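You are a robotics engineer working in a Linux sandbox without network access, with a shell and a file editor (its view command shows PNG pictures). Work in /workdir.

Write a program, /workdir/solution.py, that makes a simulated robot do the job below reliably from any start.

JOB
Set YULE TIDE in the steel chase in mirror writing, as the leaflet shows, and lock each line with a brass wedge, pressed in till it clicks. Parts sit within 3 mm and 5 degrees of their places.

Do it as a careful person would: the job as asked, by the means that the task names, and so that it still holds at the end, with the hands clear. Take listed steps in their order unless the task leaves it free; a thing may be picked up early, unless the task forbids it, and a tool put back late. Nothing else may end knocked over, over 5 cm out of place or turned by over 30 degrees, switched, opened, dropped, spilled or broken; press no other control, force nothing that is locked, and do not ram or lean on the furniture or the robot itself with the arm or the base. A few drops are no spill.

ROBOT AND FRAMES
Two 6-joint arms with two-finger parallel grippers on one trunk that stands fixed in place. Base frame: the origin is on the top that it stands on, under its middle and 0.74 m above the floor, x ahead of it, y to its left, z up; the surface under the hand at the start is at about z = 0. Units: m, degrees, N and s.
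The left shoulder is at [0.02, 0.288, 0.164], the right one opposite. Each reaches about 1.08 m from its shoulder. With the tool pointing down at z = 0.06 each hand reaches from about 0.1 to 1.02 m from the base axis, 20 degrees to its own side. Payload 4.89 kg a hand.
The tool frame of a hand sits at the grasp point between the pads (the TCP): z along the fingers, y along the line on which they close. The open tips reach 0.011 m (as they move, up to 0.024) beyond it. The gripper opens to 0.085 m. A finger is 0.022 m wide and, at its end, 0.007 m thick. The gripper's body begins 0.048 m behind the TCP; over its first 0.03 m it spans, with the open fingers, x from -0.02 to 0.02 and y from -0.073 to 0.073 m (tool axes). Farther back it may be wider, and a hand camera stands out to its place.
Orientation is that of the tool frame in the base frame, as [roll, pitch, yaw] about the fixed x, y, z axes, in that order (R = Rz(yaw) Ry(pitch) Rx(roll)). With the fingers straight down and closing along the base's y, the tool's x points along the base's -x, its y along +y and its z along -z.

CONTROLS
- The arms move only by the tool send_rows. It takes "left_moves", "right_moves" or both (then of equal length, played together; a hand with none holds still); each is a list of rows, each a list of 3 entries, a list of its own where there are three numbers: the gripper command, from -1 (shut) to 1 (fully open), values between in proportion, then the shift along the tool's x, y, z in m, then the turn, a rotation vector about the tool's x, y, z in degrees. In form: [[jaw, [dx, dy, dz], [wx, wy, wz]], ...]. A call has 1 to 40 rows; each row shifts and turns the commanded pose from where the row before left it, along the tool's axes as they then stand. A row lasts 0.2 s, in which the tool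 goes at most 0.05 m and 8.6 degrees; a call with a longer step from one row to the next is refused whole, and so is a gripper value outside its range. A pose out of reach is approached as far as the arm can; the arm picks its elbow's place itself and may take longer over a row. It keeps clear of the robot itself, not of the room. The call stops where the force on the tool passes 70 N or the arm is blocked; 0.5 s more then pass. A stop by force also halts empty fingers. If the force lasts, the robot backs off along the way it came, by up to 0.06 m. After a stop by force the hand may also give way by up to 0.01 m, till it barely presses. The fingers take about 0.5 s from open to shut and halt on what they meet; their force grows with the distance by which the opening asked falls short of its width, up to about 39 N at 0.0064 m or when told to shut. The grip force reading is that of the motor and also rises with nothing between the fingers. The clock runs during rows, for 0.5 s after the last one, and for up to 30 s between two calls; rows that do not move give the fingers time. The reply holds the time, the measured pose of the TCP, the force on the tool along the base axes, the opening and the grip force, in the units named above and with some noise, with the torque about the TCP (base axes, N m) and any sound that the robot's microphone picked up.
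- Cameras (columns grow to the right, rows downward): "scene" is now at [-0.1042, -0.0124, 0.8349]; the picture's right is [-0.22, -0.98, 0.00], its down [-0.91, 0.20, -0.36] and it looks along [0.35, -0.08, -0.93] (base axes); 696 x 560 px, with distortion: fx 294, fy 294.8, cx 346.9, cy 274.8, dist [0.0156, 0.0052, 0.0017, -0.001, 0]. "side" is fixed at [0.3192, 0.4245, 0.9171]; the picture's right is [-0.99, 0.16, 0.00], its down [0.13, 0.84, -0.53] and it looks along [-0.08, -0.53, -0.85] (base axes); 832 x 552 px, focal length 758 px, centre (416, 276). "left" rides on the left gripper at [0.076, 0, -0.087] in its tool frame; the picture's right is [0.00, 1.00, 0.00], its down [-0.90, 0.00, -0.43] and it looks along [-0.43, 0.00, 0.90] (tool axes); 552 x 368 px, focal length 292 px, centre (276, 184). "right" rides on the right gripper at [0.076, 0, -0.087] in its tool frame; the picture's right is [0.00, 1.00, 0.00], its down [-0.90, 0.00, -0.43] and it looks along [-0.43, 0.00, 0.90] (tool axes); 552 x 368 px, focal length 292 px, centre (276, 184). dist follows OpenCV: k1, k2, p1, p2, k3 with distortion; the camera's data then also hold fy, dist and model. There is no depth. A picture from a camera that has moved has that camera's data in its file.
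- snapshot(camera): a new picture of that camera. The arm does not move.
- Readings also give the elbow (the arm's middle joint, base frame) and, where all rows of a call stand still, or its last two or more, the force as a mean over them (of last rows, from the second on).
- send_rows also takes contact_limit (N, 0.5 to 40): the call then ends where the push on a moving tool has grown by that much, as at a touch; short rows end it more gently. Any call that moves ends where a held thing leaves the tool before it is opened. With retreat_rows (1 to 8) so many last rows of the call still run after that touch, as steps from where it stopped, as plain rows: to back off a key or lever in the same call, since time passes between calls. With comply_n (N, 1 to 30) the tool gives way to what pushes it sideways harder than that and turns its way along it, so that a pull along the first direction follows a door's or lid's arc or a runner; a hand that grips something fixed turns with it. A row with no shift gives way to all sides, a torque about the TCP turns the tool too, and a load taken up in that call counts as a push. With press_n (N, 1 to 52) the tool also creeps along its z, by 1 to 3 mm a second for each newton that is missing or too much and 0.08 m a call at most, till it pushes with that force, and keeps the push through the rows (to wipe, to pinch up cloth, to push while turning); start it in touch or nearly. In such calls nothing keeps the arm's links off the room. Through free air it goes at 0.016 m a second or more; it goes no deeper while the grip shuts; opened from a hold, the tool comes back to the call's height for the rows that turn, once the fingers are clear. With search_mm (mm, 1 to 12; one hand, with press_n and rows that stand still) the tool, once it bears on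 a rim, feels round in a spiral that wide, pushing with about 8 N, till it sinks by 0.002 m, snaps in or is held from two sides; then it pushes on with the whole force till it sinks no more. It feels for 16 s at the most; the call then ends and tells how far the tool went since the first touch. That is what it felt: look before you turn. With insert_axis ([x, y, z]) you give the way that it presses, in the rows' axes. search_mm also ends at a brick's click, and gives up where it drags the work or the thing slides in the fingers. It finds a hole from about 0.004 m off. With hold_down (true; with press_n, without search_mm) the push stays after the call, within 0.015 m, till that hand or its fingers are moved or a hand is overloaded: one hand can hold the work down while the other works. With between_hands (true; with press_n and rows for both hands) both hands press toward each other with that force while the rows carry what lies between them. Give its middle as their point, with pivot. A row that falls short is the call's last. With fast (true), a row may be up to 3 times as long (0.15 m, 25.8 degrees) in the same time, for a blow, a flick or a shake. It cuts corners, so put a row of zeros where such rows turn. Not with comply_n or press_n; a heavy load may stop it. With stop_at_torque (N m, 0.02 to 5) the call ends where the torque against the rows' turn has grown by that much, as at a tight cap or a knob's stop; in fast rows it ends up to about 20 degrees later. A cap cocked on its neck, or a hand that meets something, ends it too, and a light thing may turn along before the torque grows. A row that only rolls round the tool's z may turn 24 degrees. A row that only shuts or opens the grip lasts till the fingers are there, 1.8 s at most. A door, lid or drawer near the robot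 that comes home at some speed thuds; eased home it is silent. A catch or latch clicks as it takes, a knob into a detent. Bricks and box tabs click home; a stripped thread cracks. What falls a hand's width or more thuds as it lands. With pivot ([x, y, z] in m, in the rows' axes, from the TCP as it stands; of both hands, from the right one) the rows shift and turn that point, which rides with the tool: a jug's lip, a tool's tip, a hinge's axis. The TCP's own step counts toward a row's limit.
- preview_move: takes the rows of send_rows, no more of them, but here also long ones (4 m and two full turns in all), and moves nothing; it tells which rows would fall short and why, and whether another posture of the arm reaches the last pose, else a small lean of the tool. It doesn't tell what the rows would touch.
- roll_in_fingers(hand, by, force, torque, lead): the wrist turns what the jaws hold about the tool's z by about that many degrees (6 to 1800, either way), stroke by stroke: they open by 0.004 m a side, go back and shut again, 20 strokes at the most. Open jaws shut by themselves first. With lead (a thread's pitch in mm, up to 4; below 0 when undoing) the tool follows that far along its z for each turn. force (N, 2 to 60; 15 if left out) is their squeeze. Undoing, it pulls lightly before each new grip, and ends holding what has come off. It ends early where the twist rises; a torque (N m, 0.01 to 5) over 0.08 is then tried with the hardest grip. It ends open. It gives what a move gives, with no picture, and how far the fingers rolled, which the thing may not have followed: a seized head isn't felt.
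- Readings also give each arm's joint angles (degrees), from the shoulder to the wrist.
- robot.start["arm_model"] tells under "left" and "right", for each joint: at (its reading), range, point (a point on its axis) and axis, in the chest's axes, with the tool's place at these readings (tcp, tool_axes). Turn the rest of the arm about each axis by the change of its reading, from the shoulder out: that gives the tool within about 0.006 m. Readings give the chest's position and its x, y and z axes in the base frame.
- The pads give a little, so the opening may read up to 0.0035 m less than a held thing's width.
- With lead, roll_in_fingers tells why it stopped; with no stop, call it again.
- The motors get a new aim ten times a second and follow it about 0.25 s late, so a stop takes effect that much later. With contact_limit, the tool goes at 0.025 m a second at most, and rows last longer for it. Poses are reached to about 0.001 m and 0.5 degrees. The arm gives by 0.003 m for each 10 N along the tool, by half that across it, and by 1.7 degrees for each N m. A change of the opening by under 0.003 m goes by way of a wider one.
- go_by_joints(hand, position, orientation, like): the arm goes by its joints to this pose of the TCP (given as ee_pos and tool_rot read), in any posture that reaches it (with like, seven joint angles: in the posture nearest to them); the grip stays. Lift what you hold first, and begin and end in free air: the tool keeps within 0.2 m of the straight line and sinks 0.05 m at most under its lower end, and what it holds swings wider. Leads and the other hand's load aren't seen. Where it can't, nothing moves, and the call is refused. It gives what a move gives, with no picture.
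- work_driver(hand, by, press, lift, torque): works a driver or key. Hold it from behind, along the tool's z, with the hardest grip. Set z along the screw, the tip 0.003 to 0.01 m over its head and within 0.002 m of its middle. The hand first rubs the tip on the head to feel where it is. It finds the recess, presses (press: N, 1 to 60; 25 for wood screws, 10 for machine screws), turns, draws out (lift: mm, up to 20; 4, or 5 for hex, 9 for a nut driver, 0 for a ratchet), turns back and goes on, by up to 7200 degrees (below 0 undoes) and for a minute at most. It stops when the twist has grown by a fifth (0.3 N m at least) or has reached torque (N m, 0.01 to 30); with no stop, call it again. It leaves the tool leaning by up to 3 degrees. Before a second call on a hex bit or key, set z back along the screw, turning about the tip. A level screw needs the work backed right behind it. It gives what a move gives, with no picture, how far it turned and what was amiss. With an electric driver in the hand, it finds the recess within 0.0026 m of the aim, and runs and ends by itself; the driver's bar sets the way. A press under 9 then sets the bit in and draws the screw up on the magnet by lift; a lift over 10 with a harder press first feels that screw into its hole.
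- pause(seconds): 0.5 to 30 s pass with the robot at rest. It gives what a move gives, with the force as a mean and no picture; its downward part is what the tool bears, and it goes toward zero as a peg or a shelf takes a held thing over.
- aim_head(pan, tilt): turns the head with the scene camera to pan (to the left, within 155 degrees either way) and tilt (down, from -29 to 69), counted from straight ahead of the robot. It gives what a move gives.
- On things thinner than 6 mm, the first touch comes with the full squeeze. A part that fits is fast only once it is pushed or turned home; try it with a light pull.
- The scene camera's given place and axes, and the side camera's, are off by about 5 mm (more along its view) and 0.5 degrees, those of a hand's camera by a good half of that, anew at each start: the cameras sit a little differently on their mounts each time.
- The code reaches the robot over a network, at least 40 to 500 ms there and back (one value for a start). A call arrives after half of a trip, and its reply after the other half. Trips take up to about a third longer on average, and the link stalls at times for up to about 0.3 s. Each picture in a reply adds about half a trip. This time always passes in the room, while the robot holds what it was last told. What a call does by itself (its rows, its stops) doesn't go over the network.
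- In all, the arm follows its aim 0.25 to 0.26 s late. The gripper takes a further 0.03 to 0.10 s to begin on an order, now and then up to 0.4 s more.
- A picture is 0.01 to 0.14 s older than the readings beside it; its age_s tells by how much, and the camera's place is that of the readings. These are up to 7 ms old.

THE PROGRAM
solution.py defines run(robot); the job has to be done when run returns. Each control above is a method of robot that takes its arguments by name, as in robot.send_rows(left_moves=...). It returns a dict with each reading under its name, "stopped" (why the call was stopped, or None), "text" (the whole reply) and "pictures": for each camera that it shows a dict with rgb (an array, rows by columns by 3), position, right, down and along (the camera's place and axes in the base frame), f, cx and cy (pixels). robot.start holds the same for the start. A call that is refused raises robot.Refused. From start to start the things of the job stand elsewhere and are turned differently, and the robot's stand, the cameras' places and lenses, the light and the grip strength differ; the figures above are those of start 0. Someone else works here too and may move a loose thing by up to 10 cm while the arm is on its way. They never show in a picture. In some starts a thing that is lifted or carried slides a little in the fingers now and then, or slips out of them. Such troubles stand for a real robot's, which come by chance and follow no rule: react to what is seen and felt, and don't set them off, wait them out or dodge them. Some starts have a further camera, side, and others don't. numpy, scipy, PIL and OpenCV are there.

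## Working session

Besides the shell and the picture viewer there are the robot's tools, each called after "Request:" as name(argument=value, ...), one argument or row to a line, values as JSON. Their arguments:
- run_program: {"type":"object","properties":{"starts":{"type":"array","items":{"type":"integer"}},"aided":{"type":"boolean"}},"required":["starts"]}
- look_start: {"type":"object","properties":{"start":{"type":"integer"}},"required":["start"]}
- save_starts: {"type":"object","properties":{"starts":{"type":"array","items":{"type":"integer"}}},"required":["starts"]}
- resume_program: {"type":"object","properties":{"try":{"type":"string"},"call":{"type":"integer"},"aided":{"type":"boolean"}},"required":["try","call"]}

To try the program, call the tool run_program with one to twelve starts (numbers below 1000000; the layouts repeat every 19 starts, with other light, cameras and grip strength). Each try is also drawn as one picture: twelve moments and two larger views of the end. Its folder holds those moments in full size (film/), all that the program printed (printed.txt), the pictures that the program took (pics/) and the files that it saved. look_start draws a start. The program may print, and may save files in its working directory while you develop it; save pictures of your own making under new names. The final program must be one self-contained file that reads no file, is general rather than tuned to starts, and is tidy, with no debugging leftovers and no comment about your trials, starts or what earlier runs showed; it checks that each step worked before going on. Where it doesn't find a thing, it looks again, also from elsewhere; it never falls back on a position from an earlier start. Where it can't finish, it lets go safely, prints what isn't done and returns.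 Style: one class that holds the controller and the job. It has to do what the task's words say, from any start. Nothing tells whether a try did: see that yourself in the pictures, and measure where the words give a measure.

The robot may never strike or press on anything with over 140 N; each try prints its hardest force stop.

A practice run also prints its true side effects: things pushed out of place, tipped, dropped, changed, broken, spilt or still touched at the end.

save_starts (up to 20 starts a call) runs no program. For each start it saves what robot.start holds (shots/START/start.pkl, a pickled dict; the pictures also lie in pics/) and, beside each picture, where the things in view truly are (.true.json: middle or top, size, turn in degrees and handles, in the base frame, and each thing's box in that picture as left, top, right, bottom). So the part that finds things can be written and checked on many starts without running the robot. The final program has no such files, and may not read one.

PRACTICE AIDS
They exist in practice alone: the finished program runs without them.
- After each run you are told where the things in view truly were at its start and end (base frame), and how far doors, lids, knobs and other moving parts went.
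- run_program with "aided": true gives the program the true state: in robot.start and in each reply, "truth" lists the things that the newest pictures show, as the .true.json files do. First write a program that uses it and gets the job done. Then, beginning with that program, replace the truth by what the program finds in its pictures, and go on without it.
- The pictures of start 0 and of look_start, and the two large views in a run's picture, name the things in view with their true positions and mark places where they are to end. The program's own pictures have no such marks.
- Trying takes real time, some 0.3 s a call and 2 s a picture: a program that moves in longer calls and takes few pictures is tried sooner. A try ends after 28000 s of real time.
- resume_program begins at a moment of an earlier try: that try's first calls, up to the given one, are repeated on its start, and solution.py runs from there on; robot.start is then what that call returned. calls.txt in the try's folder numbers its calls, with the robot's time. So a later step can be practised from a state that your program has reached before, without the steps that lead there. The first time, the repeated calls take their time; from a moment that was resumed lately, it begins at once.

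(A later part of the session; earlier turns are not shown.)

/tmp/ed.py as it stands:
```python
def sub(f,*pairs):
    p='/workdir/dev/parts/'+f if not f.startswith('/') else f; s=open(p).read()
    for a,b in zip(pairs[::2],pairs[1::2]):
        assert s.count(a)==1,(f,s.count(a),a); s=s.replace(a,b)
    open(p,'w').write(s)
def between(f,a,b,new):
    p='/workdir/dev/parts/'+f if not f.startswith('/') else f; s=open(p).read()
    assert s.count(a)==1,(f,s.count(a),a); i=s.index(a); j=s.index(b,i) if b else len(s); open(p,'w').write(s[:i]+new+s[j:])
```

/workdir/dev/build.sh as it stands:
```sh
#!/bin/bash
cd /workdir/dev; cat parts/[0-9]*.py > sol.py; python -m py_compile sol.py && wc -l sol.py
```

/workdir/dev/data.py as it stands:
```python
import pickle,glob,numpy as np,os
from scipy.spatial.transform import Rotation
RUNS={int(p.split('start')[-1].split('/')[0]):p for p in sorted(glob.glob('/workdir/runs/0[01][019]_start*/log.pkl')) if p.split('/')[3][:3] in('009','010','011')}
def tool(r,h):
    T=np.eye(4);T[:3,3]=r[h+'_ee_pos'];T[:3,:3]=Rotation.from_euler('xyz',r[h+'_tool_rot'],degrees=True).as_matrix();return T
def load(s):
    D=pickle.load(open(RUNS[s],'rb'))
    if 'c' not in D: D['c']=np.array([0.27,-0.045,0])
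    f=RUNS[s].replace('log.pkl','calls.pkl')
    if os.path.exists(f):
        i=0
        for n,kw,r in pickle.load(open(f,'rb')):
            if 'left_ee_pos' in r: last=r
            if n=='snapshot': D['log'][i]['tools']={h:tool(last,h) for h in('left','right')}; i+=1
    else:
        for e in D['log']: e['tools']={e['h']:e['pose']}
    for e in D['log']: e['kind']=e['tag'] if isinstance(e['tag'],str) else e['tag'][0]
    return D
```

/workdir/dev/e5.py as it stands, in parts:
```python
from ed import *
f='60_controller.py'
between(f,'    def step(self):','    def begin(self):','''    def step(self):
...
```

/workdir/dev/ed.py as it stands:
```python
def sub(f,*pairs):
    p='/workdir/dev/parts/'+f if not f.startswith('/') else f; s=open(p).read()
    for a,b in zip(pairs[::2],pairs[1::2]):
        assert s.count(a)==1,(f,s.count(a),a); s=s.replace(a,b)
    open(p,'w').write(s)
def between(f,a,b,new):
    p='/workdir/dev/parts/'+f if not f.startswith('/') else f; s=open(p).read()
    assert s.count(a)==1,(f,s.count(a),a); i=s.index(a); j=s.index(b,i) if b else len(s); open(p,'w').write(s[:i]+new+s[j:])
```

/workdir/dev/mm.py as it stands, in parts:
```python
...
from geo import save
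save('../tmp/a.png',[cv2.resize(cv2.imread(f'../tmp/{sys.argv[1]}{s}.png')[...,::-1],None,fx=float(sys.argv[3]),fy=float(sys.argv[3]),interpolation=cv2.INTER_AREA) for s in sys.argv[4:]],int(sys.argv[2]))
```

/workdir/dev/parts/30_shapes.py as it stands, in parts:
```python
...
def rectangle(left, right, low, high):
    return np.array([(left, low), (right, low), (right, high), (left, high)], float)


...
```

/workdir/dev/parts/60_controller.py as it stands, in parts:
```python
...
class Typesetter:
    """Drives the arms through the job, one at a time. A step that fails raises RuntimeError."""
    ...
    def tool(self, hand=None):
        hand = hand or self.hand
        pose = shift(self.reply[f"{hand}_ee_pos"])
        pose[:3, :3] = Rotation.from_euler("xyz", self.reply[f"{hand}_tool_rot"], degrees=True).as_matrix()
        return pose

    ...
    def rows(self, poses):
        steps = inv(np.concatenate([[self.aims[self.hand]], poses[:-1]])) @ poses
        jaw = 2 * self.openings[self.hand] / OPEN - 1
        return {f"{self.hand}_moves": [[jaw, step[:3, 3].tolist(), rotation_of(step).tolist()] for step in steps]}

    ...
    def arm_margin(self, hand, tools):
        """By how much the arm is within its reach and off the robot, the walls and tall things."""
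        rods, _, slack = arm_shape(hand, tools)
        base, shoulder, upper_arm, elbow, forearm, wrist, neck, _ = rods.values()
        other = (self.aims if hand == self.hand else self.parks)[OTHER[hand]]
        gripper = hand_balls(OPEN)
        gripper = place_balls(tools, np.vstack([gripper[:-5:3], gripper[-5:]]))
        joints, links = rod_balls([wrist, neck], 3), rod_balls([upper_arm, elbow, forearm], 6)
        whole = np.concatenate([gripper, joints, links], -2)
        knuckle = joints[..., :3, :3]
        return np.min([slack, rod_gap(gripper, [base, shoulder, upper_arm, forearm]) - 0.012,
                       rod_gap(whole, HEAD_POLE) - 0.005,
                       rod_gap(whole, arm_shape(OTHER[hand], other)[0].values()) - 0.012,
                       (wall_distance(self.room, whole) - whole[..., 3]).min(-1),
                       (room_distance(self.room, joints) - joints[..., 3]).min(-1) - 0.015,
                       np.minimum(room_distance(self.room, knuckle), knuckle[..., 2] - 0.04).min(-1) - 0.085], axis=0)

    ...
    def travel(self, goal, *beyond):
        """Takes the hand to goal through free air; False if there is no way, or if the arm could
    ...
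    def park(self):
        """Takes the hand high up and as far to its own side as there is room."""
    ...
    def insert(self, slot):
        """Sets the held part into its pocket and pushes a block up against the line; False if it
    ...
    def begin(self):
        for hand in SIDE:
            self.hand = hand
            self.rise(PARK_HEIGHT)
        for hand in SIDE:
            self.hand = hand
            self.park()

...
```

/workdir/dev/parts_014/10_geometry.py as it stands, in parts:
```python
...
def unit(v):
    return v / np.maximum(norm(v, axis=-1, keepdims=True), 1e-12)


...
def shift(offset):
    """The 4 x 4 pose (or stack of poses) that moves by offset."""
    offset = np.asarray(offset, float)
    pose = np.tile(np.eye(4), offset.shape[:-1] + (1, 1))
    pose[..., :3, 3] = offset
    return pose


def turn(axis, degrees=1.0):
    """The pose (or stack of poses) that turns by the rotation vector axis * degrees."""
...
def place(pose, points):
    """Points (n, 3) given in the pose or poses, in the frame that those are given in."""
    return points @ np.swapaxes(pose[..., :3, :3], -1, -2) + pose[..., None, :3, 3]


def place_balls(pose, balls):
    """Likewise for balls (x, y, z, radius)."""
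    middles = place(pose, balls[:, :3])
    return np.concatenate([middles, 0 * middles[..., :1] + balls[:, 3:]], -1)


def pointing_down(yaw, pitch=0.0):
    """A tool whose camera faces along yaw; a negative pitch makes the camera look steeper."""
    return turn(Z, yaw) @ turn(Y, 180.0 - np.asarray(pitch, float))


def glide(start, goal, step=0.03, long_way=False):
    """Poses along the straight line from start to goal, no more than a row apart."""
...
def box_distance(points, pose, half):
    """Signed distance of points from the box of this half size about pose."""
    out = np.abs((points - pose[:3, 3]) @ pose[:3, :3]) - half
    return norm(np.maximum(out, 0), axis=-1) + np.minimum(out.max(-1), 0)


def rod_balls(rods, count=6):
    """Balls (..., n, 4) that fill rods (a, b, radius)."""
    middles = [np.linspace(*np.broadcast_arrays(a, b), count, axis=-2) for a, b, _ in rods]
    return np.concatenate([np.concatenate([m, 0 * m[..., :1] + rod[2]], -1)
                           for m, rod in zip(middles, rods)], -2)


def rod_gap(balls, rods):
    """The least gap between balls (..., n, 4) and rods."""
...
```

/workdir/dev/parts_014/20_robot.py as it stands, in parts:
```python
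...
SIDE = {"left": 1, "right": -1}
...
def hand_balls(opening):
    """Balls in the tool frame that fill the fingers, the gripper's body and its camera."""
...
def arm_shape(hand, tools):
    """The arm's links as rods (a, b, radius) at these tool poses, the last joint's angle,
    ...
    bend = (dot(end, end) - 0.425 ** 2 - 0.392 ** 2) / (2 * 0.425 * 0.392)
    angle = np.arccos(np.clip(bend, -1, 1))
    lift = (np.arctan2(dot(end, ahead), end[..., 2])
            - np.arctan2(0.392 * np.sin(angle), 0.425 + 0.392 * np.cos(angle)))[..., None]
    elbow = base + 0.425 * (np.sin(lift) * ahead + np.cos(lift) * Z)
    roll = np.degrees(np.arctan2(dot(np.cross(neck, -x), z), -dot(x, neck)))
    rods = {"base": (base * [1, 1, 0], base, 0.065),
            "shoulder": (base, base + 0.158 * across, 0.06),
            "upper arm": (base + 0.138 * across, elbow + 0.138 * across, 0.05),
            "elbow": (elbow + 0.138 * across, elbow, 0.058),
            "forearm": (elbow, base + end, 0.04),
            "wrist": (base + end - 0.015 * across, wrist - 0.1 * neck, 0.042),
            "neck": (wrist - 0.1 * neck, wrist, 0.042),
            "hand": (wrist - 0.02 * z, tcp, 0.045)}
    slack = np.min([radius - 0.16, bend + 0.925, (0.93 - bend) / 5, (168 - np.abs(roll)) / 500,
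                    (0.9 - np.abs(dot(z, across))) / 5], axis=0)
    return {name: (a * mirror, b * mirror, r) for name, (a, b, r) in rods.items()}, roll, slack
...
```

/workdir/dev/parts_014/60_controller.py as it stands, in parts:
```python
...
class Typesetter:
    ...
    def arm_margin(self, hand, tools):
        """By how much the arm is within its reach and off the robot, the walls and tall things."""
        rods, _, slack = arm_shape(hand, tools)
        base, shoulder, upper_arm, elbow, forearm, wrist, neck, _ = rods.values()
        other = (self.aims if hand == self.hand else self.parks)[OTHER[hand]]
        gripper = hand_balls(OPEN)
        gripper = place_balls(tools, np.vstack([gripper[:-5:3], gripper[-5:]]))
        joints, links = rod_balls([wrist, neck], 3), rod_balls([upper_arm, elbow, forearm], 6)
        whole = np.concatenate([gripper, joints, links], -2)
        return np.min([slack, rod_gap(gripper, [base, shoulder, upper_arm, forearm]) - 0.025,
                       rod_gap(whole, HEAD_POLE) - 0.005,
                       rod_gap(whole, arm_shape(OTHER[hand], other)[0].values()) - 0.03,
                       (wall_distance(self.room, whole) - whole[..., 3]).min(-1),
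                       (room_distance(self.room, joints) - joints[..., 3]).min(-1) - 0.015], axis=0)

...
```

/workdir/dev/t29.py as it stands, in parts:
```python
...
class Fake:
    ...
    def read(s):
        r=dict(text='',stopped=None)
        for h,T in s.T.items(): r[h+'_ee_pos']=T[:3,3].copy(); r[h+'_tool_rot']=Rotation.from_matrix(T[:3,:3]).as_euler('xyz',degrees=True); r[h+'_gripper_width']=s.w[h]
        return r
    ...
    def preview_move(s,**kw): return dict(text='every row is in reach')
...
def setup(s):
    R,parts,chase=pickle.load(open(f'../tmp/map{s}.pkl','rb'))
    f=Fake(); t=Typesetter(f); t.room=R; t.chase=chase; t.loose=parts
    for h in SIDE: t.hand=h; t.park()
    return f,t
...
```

```bash
cd /workdir/dev; cat ../solution.py; cat > probe.py <<'E'
"""dev only: finds the robot's keep-clear limits by previews"""
import sys,os,pickle,time
sys.path.insert(0,'/workdir/dev')
from devrun import *
def run(robot):
    t=Typesetter(robot); s=int(os.getcwd().split('start')[-1]); rng=np.random.default_rng(s); t.begin(); out=[]; t0=time.time()
    def first(poses):
        txt=robot.preview_move(**t.rows(poses))['text']; m=re.search(r'\(row (\d+): ([^;)]*)',txt)
        return (int(m[1])-1,m[2]) if m else (None,txt[:60])
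    def trial(goal):
        start=t.aims[t.hand]; P=glide(start,goal,0.004,long_way=False); P=P[arm_shape(t.hand,P)[2].__gt__(-0.01).cumprod()>0]
        if len(P)<30 or np.abs(np.diff(arm_shape(t.hand,P)[1])).max()>60: return
        idx=np.linspace(0,len(P)-1,21).astype(int)[1:]; k,why=first(P[idx]); other=t.tool(OTHER[t.hand])
        if k is None: out.append((t.hand,other,P[idx],None,why)); return
        if k==0: return
        idx2=np.r_[idx[:k],np.arange(idx[k-1]+1,idx[k]+1)]; k2,why=first(P[idx2])
        if k2: out.append((t.hand,other,P[idx2[:k2]],P[idx2[k2]],why))
    def rand_tool(p,most=60):
        a=rng.uniform(0,360); return shift(p)@turn(turn(Z,a)[:3,0],rng.uniform(0,most))@pointing_down(rng.uniform(-180,180))
    for rnd in range(8):
        hand=['left','right'][(rnd+s)%2]; sd=SIDE[hand]; t.hand=OTHER[hand]
        mode=s%3
        if mode==2 and rnd>1:
            for _ in range(30):
                a=np.radians(rng.uniform(-5,55)); r=rng.uniform(0.3,0.42); g=shift([0.06+r*np.cos(a),-sd*(0.42-r*np.sin(a)),rng.uniform(0.31,0.6)])@pointing_down(0)
                if t.arm_margin(t.hand,g)>0.03 and t.travel(g): break
        t.hand=hand; n0=len(out)
        while len(out)<n0+45 and time.time()-t0<130*(rnd+1):
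            if mode==0: a=np.radians(rng.uniform(-30,100)); r=rng.uniform(0.05,0.25); p=[0.06+r*np.cos(a),sd*(0.42-r*np.sin(a)),rng.uniform(0.01,0.25)]
            elif mode==1: p=[rng.uniform(-0.05,0.2),sd*rng.uniform(-0.2,0.3),rng.uniform(0.01,0.25)]
            else: p=[rng.uniform(0.1,0.35),-sd*rng.uniform(0.2,0.5),rng.uniform(0.01,0.2)]
            trial(rand_tool(p))
        pickle.dump(out,open('limits.pkl','wb'))
        t.hand=OTHER[hand]; t.park()
    print(len(out),sum(o[3] is not None for o in out))
E
cp ../solution.py stub.py; cat > ../solution.py <<'E'
import sys
sys.path.insert(0,'/workdir/dev')
import probe
def run(robot):
    probe.run(robot)
E
python - <<'E'
from ed import *
f='60_controller.py'
sub(f,'upper_arm, forearm]) - 0.012','upper_arm, forearm]) - 0.025','.values()) - 0.012,','.values()) - 0.03,')
E
./build.sh
```

```text
import sys
sys.path.insert(0,'/workdir/dev')
import devrun
def run(robot): devrun.run(robot)
1443 sol.py
```

Request:
run_program(
  starts=[0,1,2,3,4,5],
  aided=true,
)

```text
start 0: the program ran to its end; ended at 186 s after 585 calls; force stops 0; side effects: none; picture: runs/016_start0/film.png
truly, at the start (base frame, m): letter y block middle [0.149, 0.223, 0.017], turned 54.0 degrees; letter u block middle [0.287, -0.31, 0.021], turned -177.0 degrees; letter l block middle [0.15, -0.062, 0.017], turned -93.0 degrees; letter e block middle [0.219, -0.287, 0.021], turned -126.0 degrees; letter t block middle [0.42, -0.107, 0.021], turned -5.0 degrees; letter i block middle [0.148, 0.035, 0.016], turned 47.0 degrees; letter d block middle [0.398, 0.088, 0.021], turned 54.0 degrees; letter e block middle [0.078, 0.111, 0.012], turned 127.0 degrees; brass wedge middle [0.239, -0.412, 0.01], turned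 -171.0 degrees; brass wedge middle [0.129, -0.197, 0.01], turned 91.0 degrees; type leaflet middle [0.578, 0.007, 0.133], turned -89.0 degrees; letter v block middle [0.4, -0.275, 0.021], turned -85.0 degrees; blue t-shirt middle [0.409, -0.459, 0.038]; grey shirt tray middle [0.405, -0.465, 0.025], turned -90.0 degrees; red t-shirt middle [0.4, 0.379, 0.039]; white shirt tray middle [0.405, 0.375, 0.025], turned -90.0 degrees
truly, at the end (base frame, m): letter y block middle [0.149, 0.223, 0.017], turned 54.0 degrees; letter u block middle [0.287, -0.31, 0.021], turned -177.0 degrees; letter l block middle [0.15, -0.062, 0.017], turned -93.0 degrees; letter e block middle [0.219, -0.287, 0.021], turned -126.0 degrees; letter t block middle [0.42, -0.107, 0.021], turned -5.0 degrees; letter i block middle [0.148, 0.035, 0.016], turned 47.0 degrees; letter d block middle [0.398, 0.088, 0.021], turned 54.0 degrees; letter e block middle [0.078, 0.111, 0.012], turned 127.0 degrees; brass wedge middle [0.239, -0.412, 0.01], turned -171.0 degrees; brass wedge middle [0.129, -0.197, 0.01], turned 91.0 degrees; red t-shirt middle [0.4, 0.379, 0.039]; letter v block middle [0.4, -0.275, 0.021], turned -85.0 degrees; blue t-shirt middle [0.409, -0.459, 0.038]; white shirt tray middle [0.405, 0.375, 0.025], turned -90.0 degrees; grey shirt tray middle [0.405, -0.465, 0.025], turned -90.0 degrees; letter f block middle [0.32, -0.195, 0.021], turned -87.0 degrees
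360 191

start 1: the program ran to its end; ended at 47 s after 534 calls; force stops 0; side effects: none; picture: runs/016_start1/film.png
truly, at the start (base frame, m): letter y block middle [0.443, 0.052, 0.021], turned 94.0 degrees; letter u block middle [0.127, -0.086, 0.012], turned -178.0 degrees; letter l block middle [0.225, 0.346, 0.021], turned 142.0 degrees; letter e block middle [0.29, -0.022, 0.021], turned 1.0 degrees; letter t block middle [0.152, 0.007, 0.012], turned 41.0 degrees; letter i block middle [0.328, 0.215, 0.021], turned -91.0 degrees; letter d block middle [0.184, 0.192, 0.012], turned 112.0 degrees; letter e block middle [0.464, 0.145, 0.021], turned -115.0 degrees; brass wedge middle [0.282, -0.131, 0.019], turned 91.0 degrees; brass wedge middle [0.2, 0.078, 0.015], turned -120.0 degrees; type leaflet middle [0.625, 0.105, 0.133], turned -90.0 degrees; red t-shirt middle [0.45, 0.529, 0.039]; letter v block middle [0.45, -0.125, 0.021], turned -85.0 degrees; white shirt tray middle [0.455, 0.525, 0.025], turned -90.0 degrees; letter f block middle [0.37, -0.045, 0.021], turned -87.0 degrees; blue t-shirt middle [0.459, -0.31, 0.038]
truly, at the end (base frame, m): letter y block middle [0.443, 0.052, 0.021], turned 94.0 degrees; letter u block middle [0.127, -0.086, 0.012], turned -178.0 degrees; letter l block middle [0.225, 0.346, 0.021], turned 142.0 degrees; letter e block middle [0.29, -0.022, 0.021], turned 1.0 degrees; letter t block middle [0.152, 0.007, 0.012], turned 41.0 degrees; letter i block middle [0.328, 0.215, 0.021], turned -91.0 degrees; letter d block middle [0.184, 0.192, 0.012], turned 112.0 degrees; letter e block middle [0.464, 0.145, 0.021], turned -115.0 degrees; brass wedge middle [0.282, -0.131,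 0.019], turned 91.0 degrees; brass wedge middle [0.2, 0.078, 0.015], turned -120.0 degrees; blue t-shirt middle [0.459, -0.31, 0.038]; grey shirt tray middle [0.455, -0.315, 0.025], turned -90.0 degrees; letter p block middle [0.28, 0.255, 0.021], turned -96.0 degrees; red t-shirt middle [0.45, 0.529, 0.039]; letter v block middle [0.45, -0.125, 0.021], turned -85.0 degrees; white shirt tray middle [0.455, 0.525, 0.025], turned -90.0 degrees
360 144

start 2: the program ran to its end; ended at 77 s after 555 calls; force stops 0; side effects: none; picture: runs/016_start2/film.png
truly, at the start (base frame, m): letter y block middle [0.15, -0.042, 0.012], turned 95.0 degrees; letter u block middle [0.432, -0.06, 0.021], turned 52.0 degrees; letter l block middle [0.358, 0.266, 0.021], turned 96.0 degrees; letter e block middle [0.472, 0.179, 0.021], turned 84.0 degrees; letter t block middle [0.279, -0.264, 0.021], turned 66.0 degrees; letter i block middle [0.195, 0.176, 0.007], turned 21.0 degrees; letter d block middle [0.258, 0.305, 0.02], turned -166.0 degrees; letter e block middle [0.346, 0.193, 0.021], turned 2.0 degrees; brass wedge middle [0.486, -0.013, 0.019], turned 171.0 degrees; brass wedge middle [0.243, -0.187, 0.019], turned -110.0 degrees; type leaflet middle [0.625, 0.005, 0.133], turned -90.0 degrees; red t-shirt middle [0.45, 0.429, 0.039]; white shirt tray middle [0.455, 0.425, 0.025], turned -90.0 degrees; letter v block middle [0.45, -0.225, 0.021], turned -85.0 degrees; letter f block middle [0.37, -0.145, 0.021], turned -87.0 degrees; type project board middle [0.365, 0.005, 0.005], turned -90.0 degrees
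truly, at the end (base frame, m): letter y block middle [0.15, -0.042, 0.012], turned 95.0 degrees; letter u block middle [0.432, -0.06, 0.021], turned 52.0 degrees; letter l block middle [0.358, 0.266, 0.021], turned 96.0 degrees; letter e block middle [0.472, 0.179, 0.021], turned 84.0 degrees; letter t block middle [0.279, -0.264, 0.021], turned 66.0 degrees; letter i block middle [0.195, 0.176, 0.007], turned 21.0 degrees; letter d block middle [0.258, 0.305, 0.02], turned -166.0 degrees; letter e block middle [0.346, 0.193, 0.021], turned 2.0 degrees; brass wedge middle [0.486, -0.013, 0.019], turned 171.0 degrees; brass wedge middle [0.243, -0.187, 0.019], turned -110.0 degrees; blue t-shirt middle [0.459, -0.41, 0.038]; red t-shirt middle [0.45, 0.429, 0.039]; letter v block middle [0.45, -0.225, 0.021], turned -85.0 degrees; grey shirt tray middle [0.455, -0.415, 0.025], turned -90.0 degrees; white shirt tray middle [0.455, 0.425, 0.025], turned -90.0 degrees; letter f block middle [0.37, -0.145, 0.021], turned -87.0 degrees
360 147

start 3: the program ran to its end; ended at 58 s after 600 calls; force stops 0; side effects: none; picture: runs/016_start3/film.png
truly, at the start (base frame, m): letter y block middle [0.206, 0.263, 0.018], turned 178.0 degrees; letter u block middle [0.467, -0.088, 0.021], turned 47.0 degrees; letter l block middle [0.294, 0.293, 0.021], turned -52.0 degrees; letter e block middle [0.482, 0.012, 0.021], turned 52.0 degrees; letter t block middle [0.183, -0.11, 0.012], turned 179.0 degrees; letter i block middle [0.202, 0.138, 0.017], turned -132.0 degrees; letter d block middle [0.411, 0.201, 0.021], turned -112.0 degrees; letter e block middle [0.559, 0.265, 0.012], turned -10.0 degrees; brass wedge middle [0.21, 0.02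, 0.017], turned 94.0 degrees; brass wedge middle [0.269, -0.271, 0.019], turned -37.0 degrees; red t-shirt middle [0.45, 0.429, 0.039]; type leaflet middle [0.625, 0.005, 0.133], turned -90.0 degrees; white shirt tray middle [0.455, 0.425, 0.025], turned -90.0 degrees; type project board middle [0.365, 0.005, 0.005], turned -90.0 degrees; letter f block middle [0.37, -0.145, 0.021], turned -87.0 degrees; steel type chase middle [0.32, 0.005, 0.016], turned -90.0 degrees
truly, at the end (base frame, m): letter y block middle [0.206, 0.263, 0.018], turned 178.0 degrees; letter u block middle [0.467, -0.088, 0.021], turned 47.0 degrees; letter l block middle [0.294, 0.293, 0.021], turned -52.0 degrees; letter e block middle [0.482, 0.012, 0.021], turned 52.0 degrees; letter t block middle [0.183, -0.11, 0.012], turned 179.0 degrees; letter i block middle [0.202, 0.138, 0.017], turned -132.0 degrees; letter d block middle [0.411, 0.201, 0.021], turned -112.0 degrees; letter e block middle [0.559, 0.265, 0.012], turned -10.0 degrees; brass wedge middle [0.21, 0.02, 0.017], turned 94.0 degrees; brass wedge middle [0.269, -0.271, 0.019], turned -37.0 degrees; blue t-shirt middle [0.459, -0.41, 0.038]; red t-shirt middle [0.45, 0.429, 0.039]; letter v block middle [0.45, -0.225, 0.021], turned -85.0 degrees; grey shirt tray middle [0.455, -0.415, 0.025], turned -90.0 degrees; white shirt tray middle [0.455, 0.425, 0.025], turned -90.0 degrees; letter f block middle [0.37, -0.145, 0.021], turned -87.0 degrees
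360 209

start 4: the program ran to its end; ended at 175 s after 533 calls; force stops 0; side effects: none; picture: runs/016_start4/film.png
truly, at the start (base frame, m): letter y block middle [0.244, 0.228, 0.021], turned -108.0 degrees; letter u block middle [0.161, -0.123, 0.021], turned -63.0 degrees; letter l block middle [0.116, -0.017, 0.021], turned -22.0 degrees; letter e block middle [0.374, 0.089, 0.021], turned -25.0 degrees; letter t block middle [0.094, -0.201, 0.012], turned 5.0 degrees; letter i block middle [0.107, 0.041, 0.018], turned 104.0 degrees; letter d block middle [0.422, 0.28, 0.019], turned 65.0 degrees; letter e block middle [0.356, 0.177, 0.021], turned -120.0 degrees; brass wedge middle [0.106, -0.105, 0.01], turned 3.0 degrees; brass wedge middle [0.325, -0.304, 0.008], turned -90.0 degrees; type leaflet middle [0.525, 0.005, 0.133], turned -90.0 degrees; red t-shirt middle [0.35, 0.429, 0.039]; white shirt tray middle [0.355, 0.425, 0.025], turned -90.0 degrees; letter v block middle [0.35, -0.225, 0.021], turned -85.0 degrees; letter f block middle [0.27, -0.145, 0.021], turned -87.0 degrees; letter p block middle [0.18, 0.155, 0.021], turned -96.0 degrees
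truly, at the end (base frame, m): letter y block middle [0.244, 0.228, 0.021], turned -108.0 degrees; letter u block middle [0.161, -0.123, 0.021], turned -63.0 degrees; letter l block middle [0.116, -0.017, 0.021], turned -22.0 degrees; letter e block middle [0.374, 0.089, 0.021], turned -25.0 degrees; letter t block middle [0.094, -0.201, 0.012], turned 5.0 degrees; letter i block middle [0.107, 0.041, 0.018], turned 104.0 degrees; letter d block middle [0.422, 0.28, 0.019], turned 65.0 degrees; letter e block middle [0.356, 0.177, 0.021], turned -120.0 degrees; brass wedge middle [0.106, -0.105, 0.01], turned 3.0 degrees; brass wedge middle [0.325, -0.304, 0.008], turned -90.0 degrees; blue t-shirt middle [0.359, -0.41, 0.038]; red t-shirt middle [0.35, 0.429, 0.039]; letter v block middle [0.35, -0.225, 0.021], turned -85.0 degrees; grey shirt tray middle [0.355, -0.416, 0.025], turned -90.0 degrees; white shirt tray middle [0.355, 0.425, 0.025], turned -90.0 degrees; letter f block middle [0.27, -0.145, 0.021], turned -87.0 degrees
360 148

start 5: the program ran to its end; ended at 89 s after 575 calls; force stops 0; side effects: none; picture: runs/016_start5/film.png
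truly, at the start (base frame, m): letter y block middle [0.182, 0.126, 0.012], turned 82.0 degrees; letter u block middle [0.225, -0.187, 0.021], turned 73.0 degrees; letter l block middle [0.183, 0.177, 0.012], turned -61.0 degrees; letter e block middle [0.273, -0.271, 0.012], turned -116.0 degrees; letter t block middle [0.303, -0.066, 0.021], turned -99.0 degrees; letter i block middle [0.439, 0.063, 0.021], turned 17.0 degrees; letter d block middle [0.435, 0.146, 0.021], turned -98.0 degrees; letter e block middle [0.246, 0.374, 0.012], turned 54.0 degrees; brass wedge middle [0.496, -0.019, 0.019], turned -149.0 degrees; brass wedge middle [0.179, 0.004, 0.01], turned 104.0 degrees; type leaflet middle [0.625, 0.055, 0.133], turned -90.0 degrees; letter v block middle [0.45, -0.175, 0.021], turned -85.0 degrees; red t-shirt middle [0.45, 0.479, 0.039]; letter f block middle [0.37, -0.095, 0.021], turned -87.0 degrees; white shirt tray middle [0.455, 0.475, 0.025], turned -90.0 degrees; blue t-shirt middle [0.459, -0.36, 0.038]
truly, at the end (base frame, m): letter y block middle [0.182, 0.126, 0.012], turned 82.0 degrees; letter u block middle [0.225, -0.187, 0.021], turned 73.0 degrees; letter l block middle [0.183, 0.177, 0.012], turned -61.0 degrees; letter e block middle [0.273, -0.271, 0.012], turned -116.0 degrees; letter t block middle [0.303, -0.066, 0.021], turned -99.0 degrees; letter i block middle [0.439, 0.063, 0.021], turned 17.0 degrees; letter d block middle [0.435, 0.146, 0.021], turned -98.0 degrees; letter e block middle [0.246, 0.374, 0.012], turned 54.0 degrees; brass wedge middle [0.496, -0.019, 0.019], turned -149.0 degrees; brass wedge middle [0.179, 0.004, 0.01], turned 104.0 degrees; blue t-shirt middle [0.459, -0.36, 0.038]; grey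 shirt tray middle [0.455, -0.365, 0.025], turned -90.0 degrees; red t-shirt middle [0.45, 0.479, 0.039]; letter v block middle [0.45, -0.175, 0.021], turned -85.0 degrees; white shirt tray middle [0.455, 0.475, 0.025], turned -90.0 degrees; letter p block middle [0.28, 0.205, 0.021], turned -96.0 degrees
360 167
```

```bash
cd /workdir/dev; cp stub.py ../solution.py; cat > t35.py <<'E'
from lib import *
from collections import Counter
D=[o for p in glob.glob('../runs/016_*/limits.pkl') for o in pickle.load(open(p,'rb'))]
print(Counter(o[4] for o in D))
def parts(hand,tools):
    rods=arm_shape(hand,tools)[0]; R={k:(a,b,0) for k,(a,b,r) in rods.items()}
    z=tools[...,:3,2]; p=tools[...,:3,3]
    R['hand']=(p-0.242*z,p-0.13*z,0); R['body']=(p-0.13*z,p-0.05*z,0); R['tips']=(p-0.05*z,p,0)
    c=place(tools,np.array([[0.055,0,-0.11],[0.085,0,-0.105]])); R['cam']=(c[...,0,:],c[...,1,:],0)
    c=place(tools,np.array([[0,-0.055,-0.06],[0,0.055,-0.06]])); R['links']=(c[...,0,:],c[...,1,:],0)
    return R
def pairs(hand,other,tools):
    A=parts(hand,tools); B=parts(OTHER[hand],other); out={}
    for k,rod in A.items():
        balls=rod_balls([rod],12)
        if k in('wrist','neck','hand','body','tips','cam','links'):
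            for j in ('base','shoulder','upper arm','forearm'):
                if not(j=='forearm' and k in('wrist','neck')): out['s:'+k+'/'+j]=rod_gap(balls,[A[j]])
        if k not in('base','shoulder'):
            for i,r in enumerate(HEAD_POLE): out['p:'+k+'/%d'%i]=rod_gap(balls,[(r[0],r[1],0)])
            for j in B: out['o:'+k+'/'+j]=rod_gap(balls,[B[j]])
    return out
ok={};bad=[]
for h,other,good,b,why in D:
    for k,v in pairs(h,other,good).items(): ok.setdefault(k,[]).append(v.min())
    if b is not None and 'meet' in why: bad.append((why,pairs(h,other,b),h,b))
pickle.dump((ok,bad),open('../tmp/lim.pkl','wb'))
E
python t35.py; cat > t36.py <<'E'
from lib import *
from collections import Counter
ok,bad=pickle.load(open('../tmp/lim.pkl','rb')); lo={k:min(v) for k,v in ok.items()}
for kind in ("body","other"):
    B=[b for b in bad if kind in b[0]]; print(kind,len(B))
    left=B
    for _ in range(10):
        keys=[k for k in lo if (k[0]=='o')==(kind=='other')]
        k=max(keys,key=lambda k:sum(b[1][k]<lo[k]+0.004 for b in left)); n=sum(b[1][k]<lo[k]+0.004 for b in left)
        if not n: break
        print('  ',k,'%.3f'%lo[k],n,np.sort(ok[k])[[1,2,5,10]].round(3)); left=[b for b in left if b[1][k]>=lo[k]+0.004]
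    print('  left',len(left))
    print(Counter(min(keys,key=lambda k:b[1][k]-lo[k]) for b in left).most_common(8))
E
python t36.py
```

```text
Counter({'every row is in reach': 1154, "the arm would meet the robot's body": 643, 'the arm would meet the other arm': 363})
body 643
   s:cam/upper arm 0.098 41 [0.099 0.099 0.1   0.101]
   s:links/upper arm 0.102 25 [0.102 0.103 0.105 0.107]
   s:wrist/base 0.151 24 [0.151 0.152 0.152 0.152]
   p:forearm/2 0.098 16 [0.1   0.102 0.107 0.113]
   p:links/2 0.027 12 [0.027 0.03  0.032 0.034]
   s:tips/upper arm 0.086 10 [0.087 0.087 0.091 0.093]
   p:neck/2 0.030 9 [0.031 0.031 0.036 0.039]
   s:cam/base 0.114 6 [0.115 0.115 0.117 0.125]
   p:cam/2 0.016 5 [0.019 0.019 0.023 0.025]
   s:links/shoulder 0.088 5 [0.089 0.089 0.092 0.093]
  left 490
[('s:links/upper arm', 211), ('s:tips/upper arm', 94), ('s:hand/forearm', 20), ('s:cam/upper arm', 19), ('p:hand/2', 19), ('p:links/2', 18), ('p:cam/2', 14), ('s:tips/shoulder', 13)]
other 363
   o:links/shoulder 0.084 14 [0.085 0.085 0.087 0.088]
   o:neck/links 0.061 9 [0.061 0.062 0.066 0.068]
   o:hand/upper arm 0.090 9 [0.091 0.094 0.096 0.099]
   o:hand/shoulder 0.107 8 [0.108 0.11  0.113 0.118]
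   o:forearm/cam 0.083 6 [0.085 0.086 0.09  0.096]
   o:cam/shoulder 0.074 6 [0.078 0.078 0.08  0.084]
   o:forearm/links 0.086 5 [0.088 0.09  0.093 0.097]
   o:hand/cam 0.052 5 [0.053 0.055 0.062 0.073]
   o:hand/base 0.126 4 [0.132 0.133 0.145 0.15 ]
   o:wrist/upper arm 0.085 3 [0.086 0.089 0.1   0.106]
  left 294
[('o:links/shoulder', 75), ('o:cam/shoulder', 36), ('o:cam/upper arm', 19), ('o:hand/shoulder', 16), ('o:forearm/links', 14), ('o:hand/upper arm', 14), ('o:links/upper arm', 12), ('o:neck/links', 10)]
```

```bash
cd /workdir/dev; cat > t37.py <<'E'
from lib import *
import matplotlib; matplotlib.use('Agg'); import matplotlib.pyplot as plt
D=[o for p in glob.glob('../runs/016_*/limits.pkl') for o in pickle.load(open(p,'rb'))]
def nearest(rod,tool):
    a,b,r=rod; P=np.linspace(a,b,60); Q=place(inv(tool),P); d=box_distance(Q,shift([0,0,-0.11]),np.array([0.01,0.03,0.11])); i=d.argmin(); return d[i]-r,Q[i],r,i/59,unit(Q[-1]-Q[0])
rows=[]
for h,other,good,b,why in D:
    if b is None: continue
    A=arm_shape(h,b)[0]; B=arm_shape(OTHER[h],other)[0]
    C={k:A[k] for k in('base','shoulder','upper arm','forearm')}|{'pole%d'%i:r for i,r in enumerate(HEAD_POLE)} if 'body' in why else {k:B[k] for k in('base','shoulder','upper arm')}
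    k=min(C,key=lambda k:nearest(C[k],b)[0]); d,Q,r,u,dirn=nearest(C[k],b)
    gb=place_balls(b,hand_balls(OPEN)); g=rod_gap(gb,[C[k]])
    rows.append((('own ' if 'body' in why else 'other ')+k,g,Q,u))
from collections import Counter
K=[k for k,n in Counter(r[0] for r in rows).most_common(8)]
fig,ax=plt.subplots(3,8,figsize=(20,9))
for j,k in enumerate(K):
    R=[r for r in rows if r[0]==k]; g=np.array([r[1] for r in R])*1e3; Q=np.array([r[2] for r in R])*1e3
    print(k,len(R),np.percentile(g,[5,25,50,75,95]).round())
    ax[0,j].scatter(Q[:,0],np.abs(Q[:,1]),c=g,vmin=0,vmax=70,cmap='jet',s=10); ax[0,j].set_title(k+' x,|y|'); ax[0,j].axis('equal')
    ax[1,j].scatter(np.hypot(Q[:,0],Q[:,1]),Q[:,2],c=g,vmin=0,vmax=70,cmap='jet',s=10); ax[1,j].set_title('r,z'); ax[1,j].axis('equal')
    ax[2,j].scatter([r[3] for r in R],g,s=8); ax[2,j].set_ylim(-10,100)
plt.tight_layout(); plt.savefig('../tmp/a.png',dpi=80)
E
python t37.py
```

```text
Traceback (most recent call last):
  File "/workdir/dev/t37.py", line 2, in <module>
    import matplotlib; matplotlib.use('Agg'); import matplotlib.pyplot as plt
    ^^^^^^^^^^^^^^^^^
ModuleNotFoundError: No module named 'matplotlib'
```

```bash
cd /workdir/dev; python - <<'E'
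s=open('t37.py').read()
s=s.replace("import matplotlib; matplotlib.use('Agg'); import matplotlib.pyplot as plt\n","""def scat(x,y,c,title,xr,yr):
    im=np.full((300,300,3),255,np.uint8); col=cv2.applyColorMap(np.uint8(np.clip(c/70,0,1)*255)[:,None],cv2.COLORMAP_JET)[:,0,::-1]
    for v in np.arange(-400,400,50):
        u=int((v-xr[0])/(xr[1]-xr[0])*300); w=int(300-(v-yr[0])/(yr[1]-yr[0])*300); g=(120,)*3 if v==0 else (220,)*3
        cv2.line(im,(u,0),(u,300),g); cv2.line(im,(0,w),(300,w),g)
    for a,b,k in zip(x,y,col): cv2.circle(im,(int((a-xr[0])/(xr[1]-xr[0])*300),int(300-(b-yr[0])/(yr[1]-yr[0])*300)),2,k.tolist(),-1)
    cv2.putText(im,title,(3,14),0,0.5,(0,0,0)); cv2.rectangle(im,(0,0),(299,299),(0,0,0)); return im
""")
s=s[:s.index('fig,ax')]+"""cols=[]
for k in K[:6]:
    R=[r for r in rows if r[0]==k]; g=np.array([r[1] for r in R])*1e3; Q=np.array([r[2] for r in R])*1e3
    print(k,len(R),np.percentile(g,[5,25,50,75,95]).round())
    cols.append(np.vstack([scat(Q[:,0],np.abs(Q[:,1]),g,k+' x,|y|',(-225,225),(-100,350)),scat(np.hypot(Q[:,0],Q[:,1]),Q[:,2],g,'r,z',(0,450),(-300,150)),scat(np.array([r[3] for r in R])*300,g,g,'along',(0,300),(-10,150))]))
cv2.imwrite('../tmp/a.png',np.hstack(cols)[...,::-1])
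"""
open('t37.py','w').write(s)
E
python t37.py
```

```text
own shoulder 470 [ 5. 13. 18. 22. 29.]
other shoulder 294 [ -2.   9.  18.  46. 173.]
own pole2 84 [-22. -12.  -4.   6.  34.]
other upper arm 54 [ 3. 10. 17. 22. 39.]
own pole1 28 [-21.  -2.   5.  17.  46.]
own base 23 [14. 17. 21. 24. 32.]
```

View /workdir/tmp/a.png

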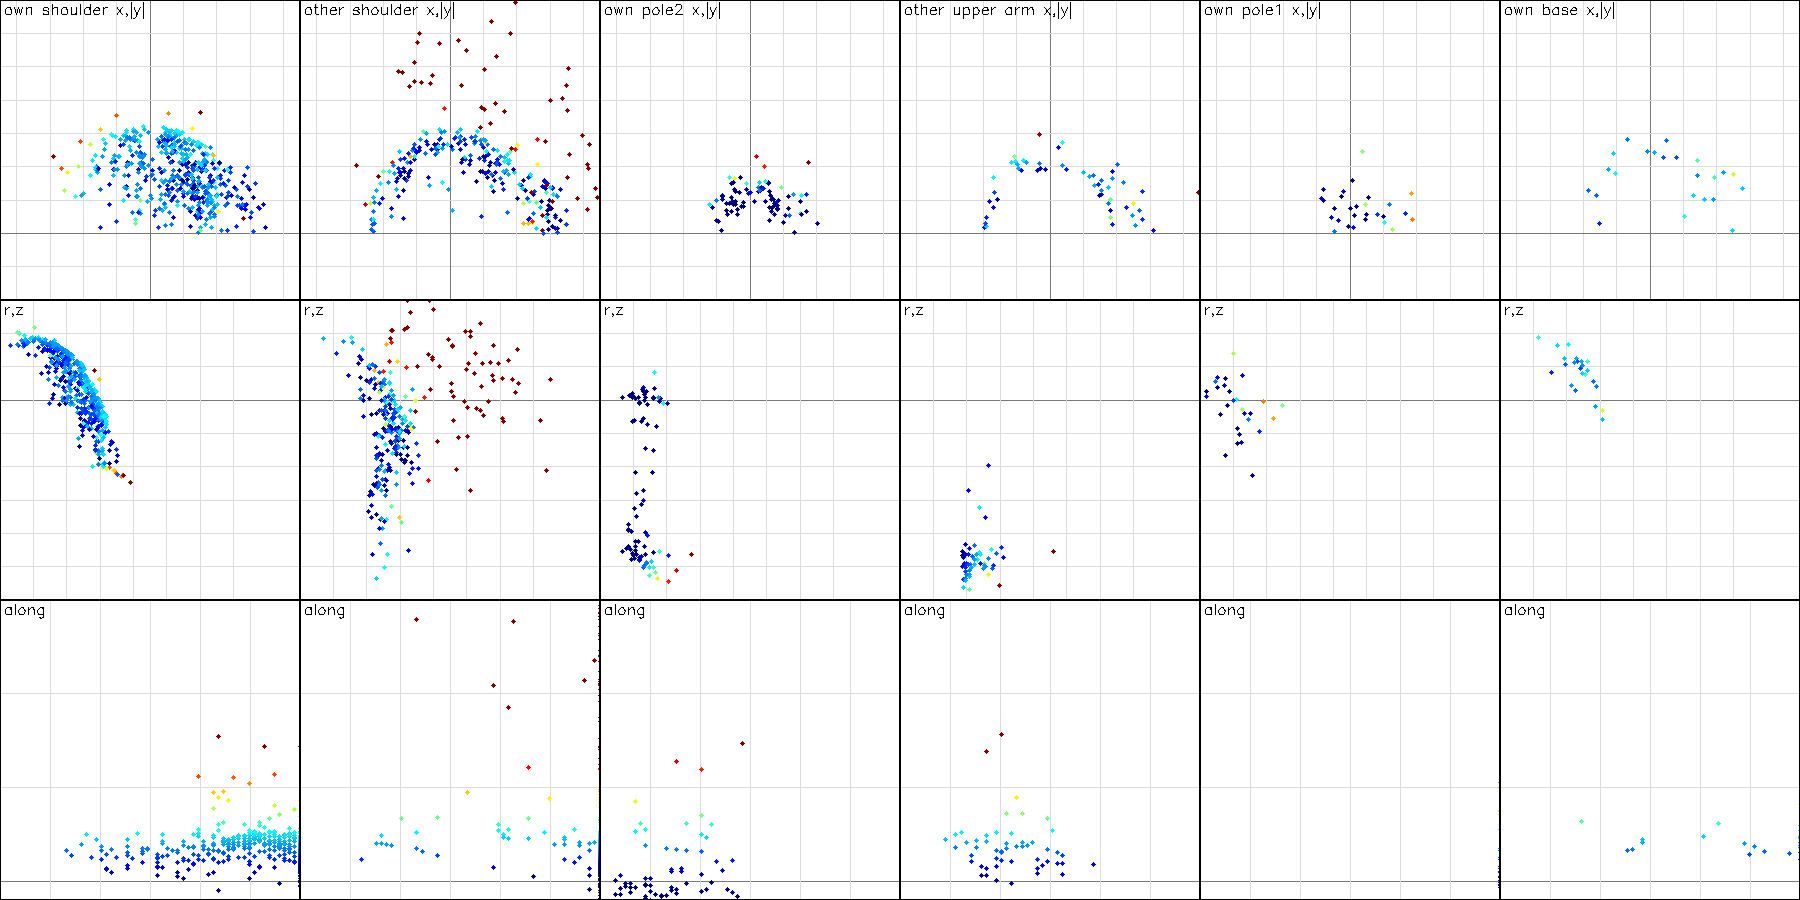

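```bash
cd /workdir/dev; cat > t38.py <<'E'
from lib import *
from collections import Counter
D=[o for p in glob.glob('../runs/016_*/limits.pkl') for o in pickle.load(open(p,'rb'))]
def terms(hand,other,tools):
    rods, roll, slack = arm_shape(hand, tools)
    base, shoulder, upper_arm, elbow, forearm, wrist, neck, _ = rods.values()
    gripper = hand_balls(OPEN); gripper = place_balls(tools, np.vstack([gripper[:-5:3], gripper[-5:]]))
    joints, links = rod_balls([wrist, neck], 3), rod_balls([upper_arm, elbow, forearm], 6)
    whole = np.concatenate([gripper, joints, links], -2); O=arm_shape(OTHER[hand], other)[0]
    out={'g/'+k:rod_gap(gripper,[rods[k]]) for k in('base','shoulder','upper arm','forearm')}
    out|={'j/'+k:rod_gap(joints,[rods[k]]) for k in('base','shoulder','upper arm')}
    out|={n+'/pole%d'%i:rod_gap(b,[r]) for i,r in enumerate(HEAD_POLE) for n,b in(('g',gripper),('j',joints),('l',links))}
    out|={'o:'+n+'/'+k:rod_gap(b,[O[k]]) for k in O for n,b in(('g',gripper),('j',joints),('l',links))}
    return out
good={};bad=[]
for h,other,g,b,why in D:
    for k,v in terms(h,other,g[-6:]).items(): good.setdefault(k,[]).append(v.min())
    if b is not None: bad.append((why,terms(h,other,b),h,b))
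lo={k:np.sort(v)[1] for k,v in good.items()}
G={}
for why,T,h,b in bad:
    k=min((k for k in T if k.startswith('o:')==('other' in why)),key=lambda k:T[k]-(lo[k] if lo[k]<0.06 else 0.02)); G.setdefault(k,[]).append(T[k])
for k,v in sorted(G.items(),key=lambda kv:-len(kv[1])): print('%-16s'%k,len(v),'lo %.0f'%(lo[k]*1e3),np.percentile(np.array(v)*1e3,[5,25,50,75,90,97,100]).round())
E
python t38.py
```

```text
g/upper arm      396 lo 23 [23. 28. 33. 38. 44. 50. 64.]
o:g/shoulder     182 lo -8 [-5.  5. 13. 22. 27. 32. 38.]
g/pole2          60 lo -22 [-23. -18. -10.  -3.   4.   7.  10.]
o:j/hand         48 lo -11 [-2.  8. 15. 20. 27. 28. 34.]
o:j/upper arm    42 lo -6 [-6.  1.  7. 11. 15. 27. 34.]
g/shoulder       40 lo -1 [-1.  5.  9. 12. 17. 20. 22.]
j/pole2          39 lo -24 [-27. -17. -12.  -6.   1.  10.  12.]
g/base           29 lo 12 [16. 20. 23. 29. 33. 39. 39.]
g/pole0          26 lo -13 [-15. -12.  -6.   1.   8.  12.  12.]
j/upper arm      25 lo 47 [48. 48. 49. 50. 54. 61. 64.]
o:g/upper arm    23 lo -16 [-18.   5.   8.  12.  14.  15.  15.]
o:g/base         22 lo 8 [ 6. 14. 20. 28. 35. 47. 51.]
o:l/hand         22 lo 7 [20. 27. 36. 41. 45. 52. 54.]
l/pole2          9 lo -55 [-61. -53. -44. -36.   3.  13.  17.]
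o:j/shoulder     9 lo 12 [ 7. 10. 23. 23. 25. 27. 28.]
g/forearm        9 lo 1 [ 10.  26.  94.  97. 100. 101. 102.]
o:g/hand         6 lo -15 [-24.  -2.  18.  20.  21.  22.  22.]
g/pole1          6 lo -15 [-17. -15.  -4.   5.   8.   9.  10.]
j/shoulder       3 lo 49 [49. 49. 49. 49. 49. 49. 49.]
o:j/base         3 lo 28 [23. 23. 24. 29. 32. 33. 34.]
o:l/wrist        2 lo 27 [26. 35. 46. 57. 64. 67. 68.]
o:j/wrist        2 lo 25 [20. 27. 36. 45. 50. 52. 53.]
o:g/neck         1 lo 54 [48. 48. 48. 48. 48. 48. 48.]
j/pole0          1 lo 12 [13. 13. 13. 13. 13. 13. 13.]
o:g/wrist        1 lo 54 [54. 54. 54. 54. 54. 54. 54.]
```

```bash
cd /workdir/dev; python - <<'E'
from ed import *
f='60_controller.py'
sub('20_robot.py','elbow + 0.138 * across, 0.05),','elbow + 0.138 * across, 0.06),')
sub(f,'''upper_arm, forearm]) - 0.025,
''','''upper_arm, forearm]) - 0.028,
                       rod_gap(joints, [base, upper_arm]) - 0.042,
''')
E
./build.sh; cat > t39.py <<'E'
# best park for the other arm
from t29 import *
def at(a,r,z,hand,pitch=0): return shift([0.06+r*np.cos(np.radians(a)),SIDE[hand]*(0.42-r*np.sin(np.radians(a))),z])@pointing_down(0,pitch)
f,t=setup(16); t.hand='left'; t.room=UNKNOWN_ROOM
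T=np.array([shift([x,y,z])@pointing_down(yaw) for x,y in((0.24,-0.41),(0.21,-0.4),(0.23,-0.32),(0.17,-0.33),(0.2,-0.36),(0.3,-0.2),(0.25,0),(0.32,-0.1)) for z in (0.02,0.1,0.2) for yaw in (-90,-45,0,45,90)])
t.room=SimpleNamespace(spans=UNKNOWN_ROOM.spans+1,low=np.array([-1,-0.56]),high=np.array([0.7,0.56]))
for a in (-5,15,30,45,60):
  for r in (0.28,0.35,0.45):
    for z in (0.31,0.45,0.55,0.65):
        P=at(a,r,z,'right'); t.hand='right'; own=t.arm_margin('right',P); t.hand='left'; t.aims['right']=P
        m=t.arm_margin('left',T).reshape(8,3,5)
        if own>-0.02 and (a==-5 and z==0.31 or m.min(1).max(1).min()>-0.04): print(a,r,z,P[:3,3].round(2),'own %.0f'%(own*1e3),(m.min(1).max(1)*1e3).round(),(np.median(m.min(1),1)*1e3).round())
E
python t39.py
```

```text
1444 sol.py
-5 0.28 0.31 [ 0.34 -0.44  0.31] own 5 [-27. -45. -56. -88. -62.  27.  57.  57.] [-32. -45. -60. -89. -69.  19.  57.  57.]
-5 0.35 0.31 [ 0.41 -0.45  0.31] own -18 [-18. -45. -44. -75. -56.  33.  57.  57.] [-18. -45. -46. -81. -57.  29.  57.  57.]
30 0.35 0.55 [ 0.36 -0.25  0.55] own 57 [ -6.  -9.  19. -37. -12.  16.  57.  57.] [ -6. -15.  19. -39. -13.  16.  57.  57.]
30 0.35 0.65 [ 0.36 -0.25  0.65] own 39 [ 13.  -9.  22. -37. -12.  57.  57.  57.] [ 13. -15.  16. -45. -15.  57.  57.  57.]
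30 0.45 0.31 [ 0.45 -0.2   0.31] own 57 [ -2.  -4.   8. -29.  -8.   9.  57.  41.] [ -2. -15.   8. -30.  -9.   9.  57.  31.]
30 0.45 0.45 [ 0.45 -0.2   0.45] own 57 [ 10.  -4.   8. -30.  -8.  33.  57.  44.] [ 10. -15.   8. -30.  -9.  33.  57.  44.]
30 0.45 0.55 [ 0.45 -0.2   0.55] own 57 [ 13.  -4.  29. -30.  -8.  57.  57.  57.] [ 13. -15.  22. -34.  -9.  57.  57.  57.]
45 0.28 0.55 [ 0.26 -0.22  0.55] own 35 [ 10.  -1.  -7. -25.  -8.   1.  57.  57.] [ 10. -15.  -7. -26.  -9.   1.  57.  57.]
45 0.28 0.65 [ 0.26 -0.22  0.65] own 56 [ 13.  -1.  33. -25.  -8.  57.  57.  57.] [ 13. -15.  22. -26.  -9.  57.  57.  57.]
45 0.35 0.55 [ 0.31 -0.17  0.55] own 42 [  2.  -1.  -7. -19.  -8.  -5.  57.  14.] [  2. -15.  -7. -25.  -9.  -5.  57.  14.]
45 0.35 0.65 [ 0.31 -0.17  0.65] own 39 [ 13.  -1.  39. -19.  -8.  57.  57.  57.] [ 13. -15.  22. -25.  -9.  57.  57.  57.]
45 0.45 0.55 [ 0.38 -0.1   0.55] own 57 [ 13.  -1.  20. -14.  -8.   9.  57.   6.] [ 13. -15.  20. -25.  -9.   9.  57.   6.]
60 0.28 0.55 [ 0.2  -0.18  0.55] own -5 [ 13.  -1.   3. -10.  -8.  15.  57.  57.] [ 13. -15.   3. -25.  -9.  15.  57.  57.]
60 0.28 0.65 [ 0.2  -0.18  0.65] own 35 [ 13.  -1.  40. -10.  -8.  57.  57.  57.] [ 13. -15.  22. -25.  -9.  57.  57.  57.]
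60 0.35 0.55 [ 0.24 -0.12  0.55] own 19 [ 12.  -1.  -6. -19. -10.  -8.  43.  15.] [ 12. -15.  -6. -25. -10.  -8.  43.  15.]
60 0.35 0.65 [ 0.24 -0.12  0.65] own 39 [13. -1. 40. -6. -8. 57. 57. 57.] [ 13. -15.  22. -25.  -9.  57.  57.  57.]
60 0.45 0.55 [ 0.29 -0.03  0.55] own 57 [ 13.  -1. -25.  -6.  -8. -10.   1.  -5.] [ 13. -15. -25. -25.  -9. -10.   1.  -5.]
60 0.45 0.65 [ 0.29 -0.03  0.65] own 3 [13. -1. 40. -6. -8. 57. 57. 57.] [ 13. -15.  22. -25.  -9.  57.  57.  57.]
```

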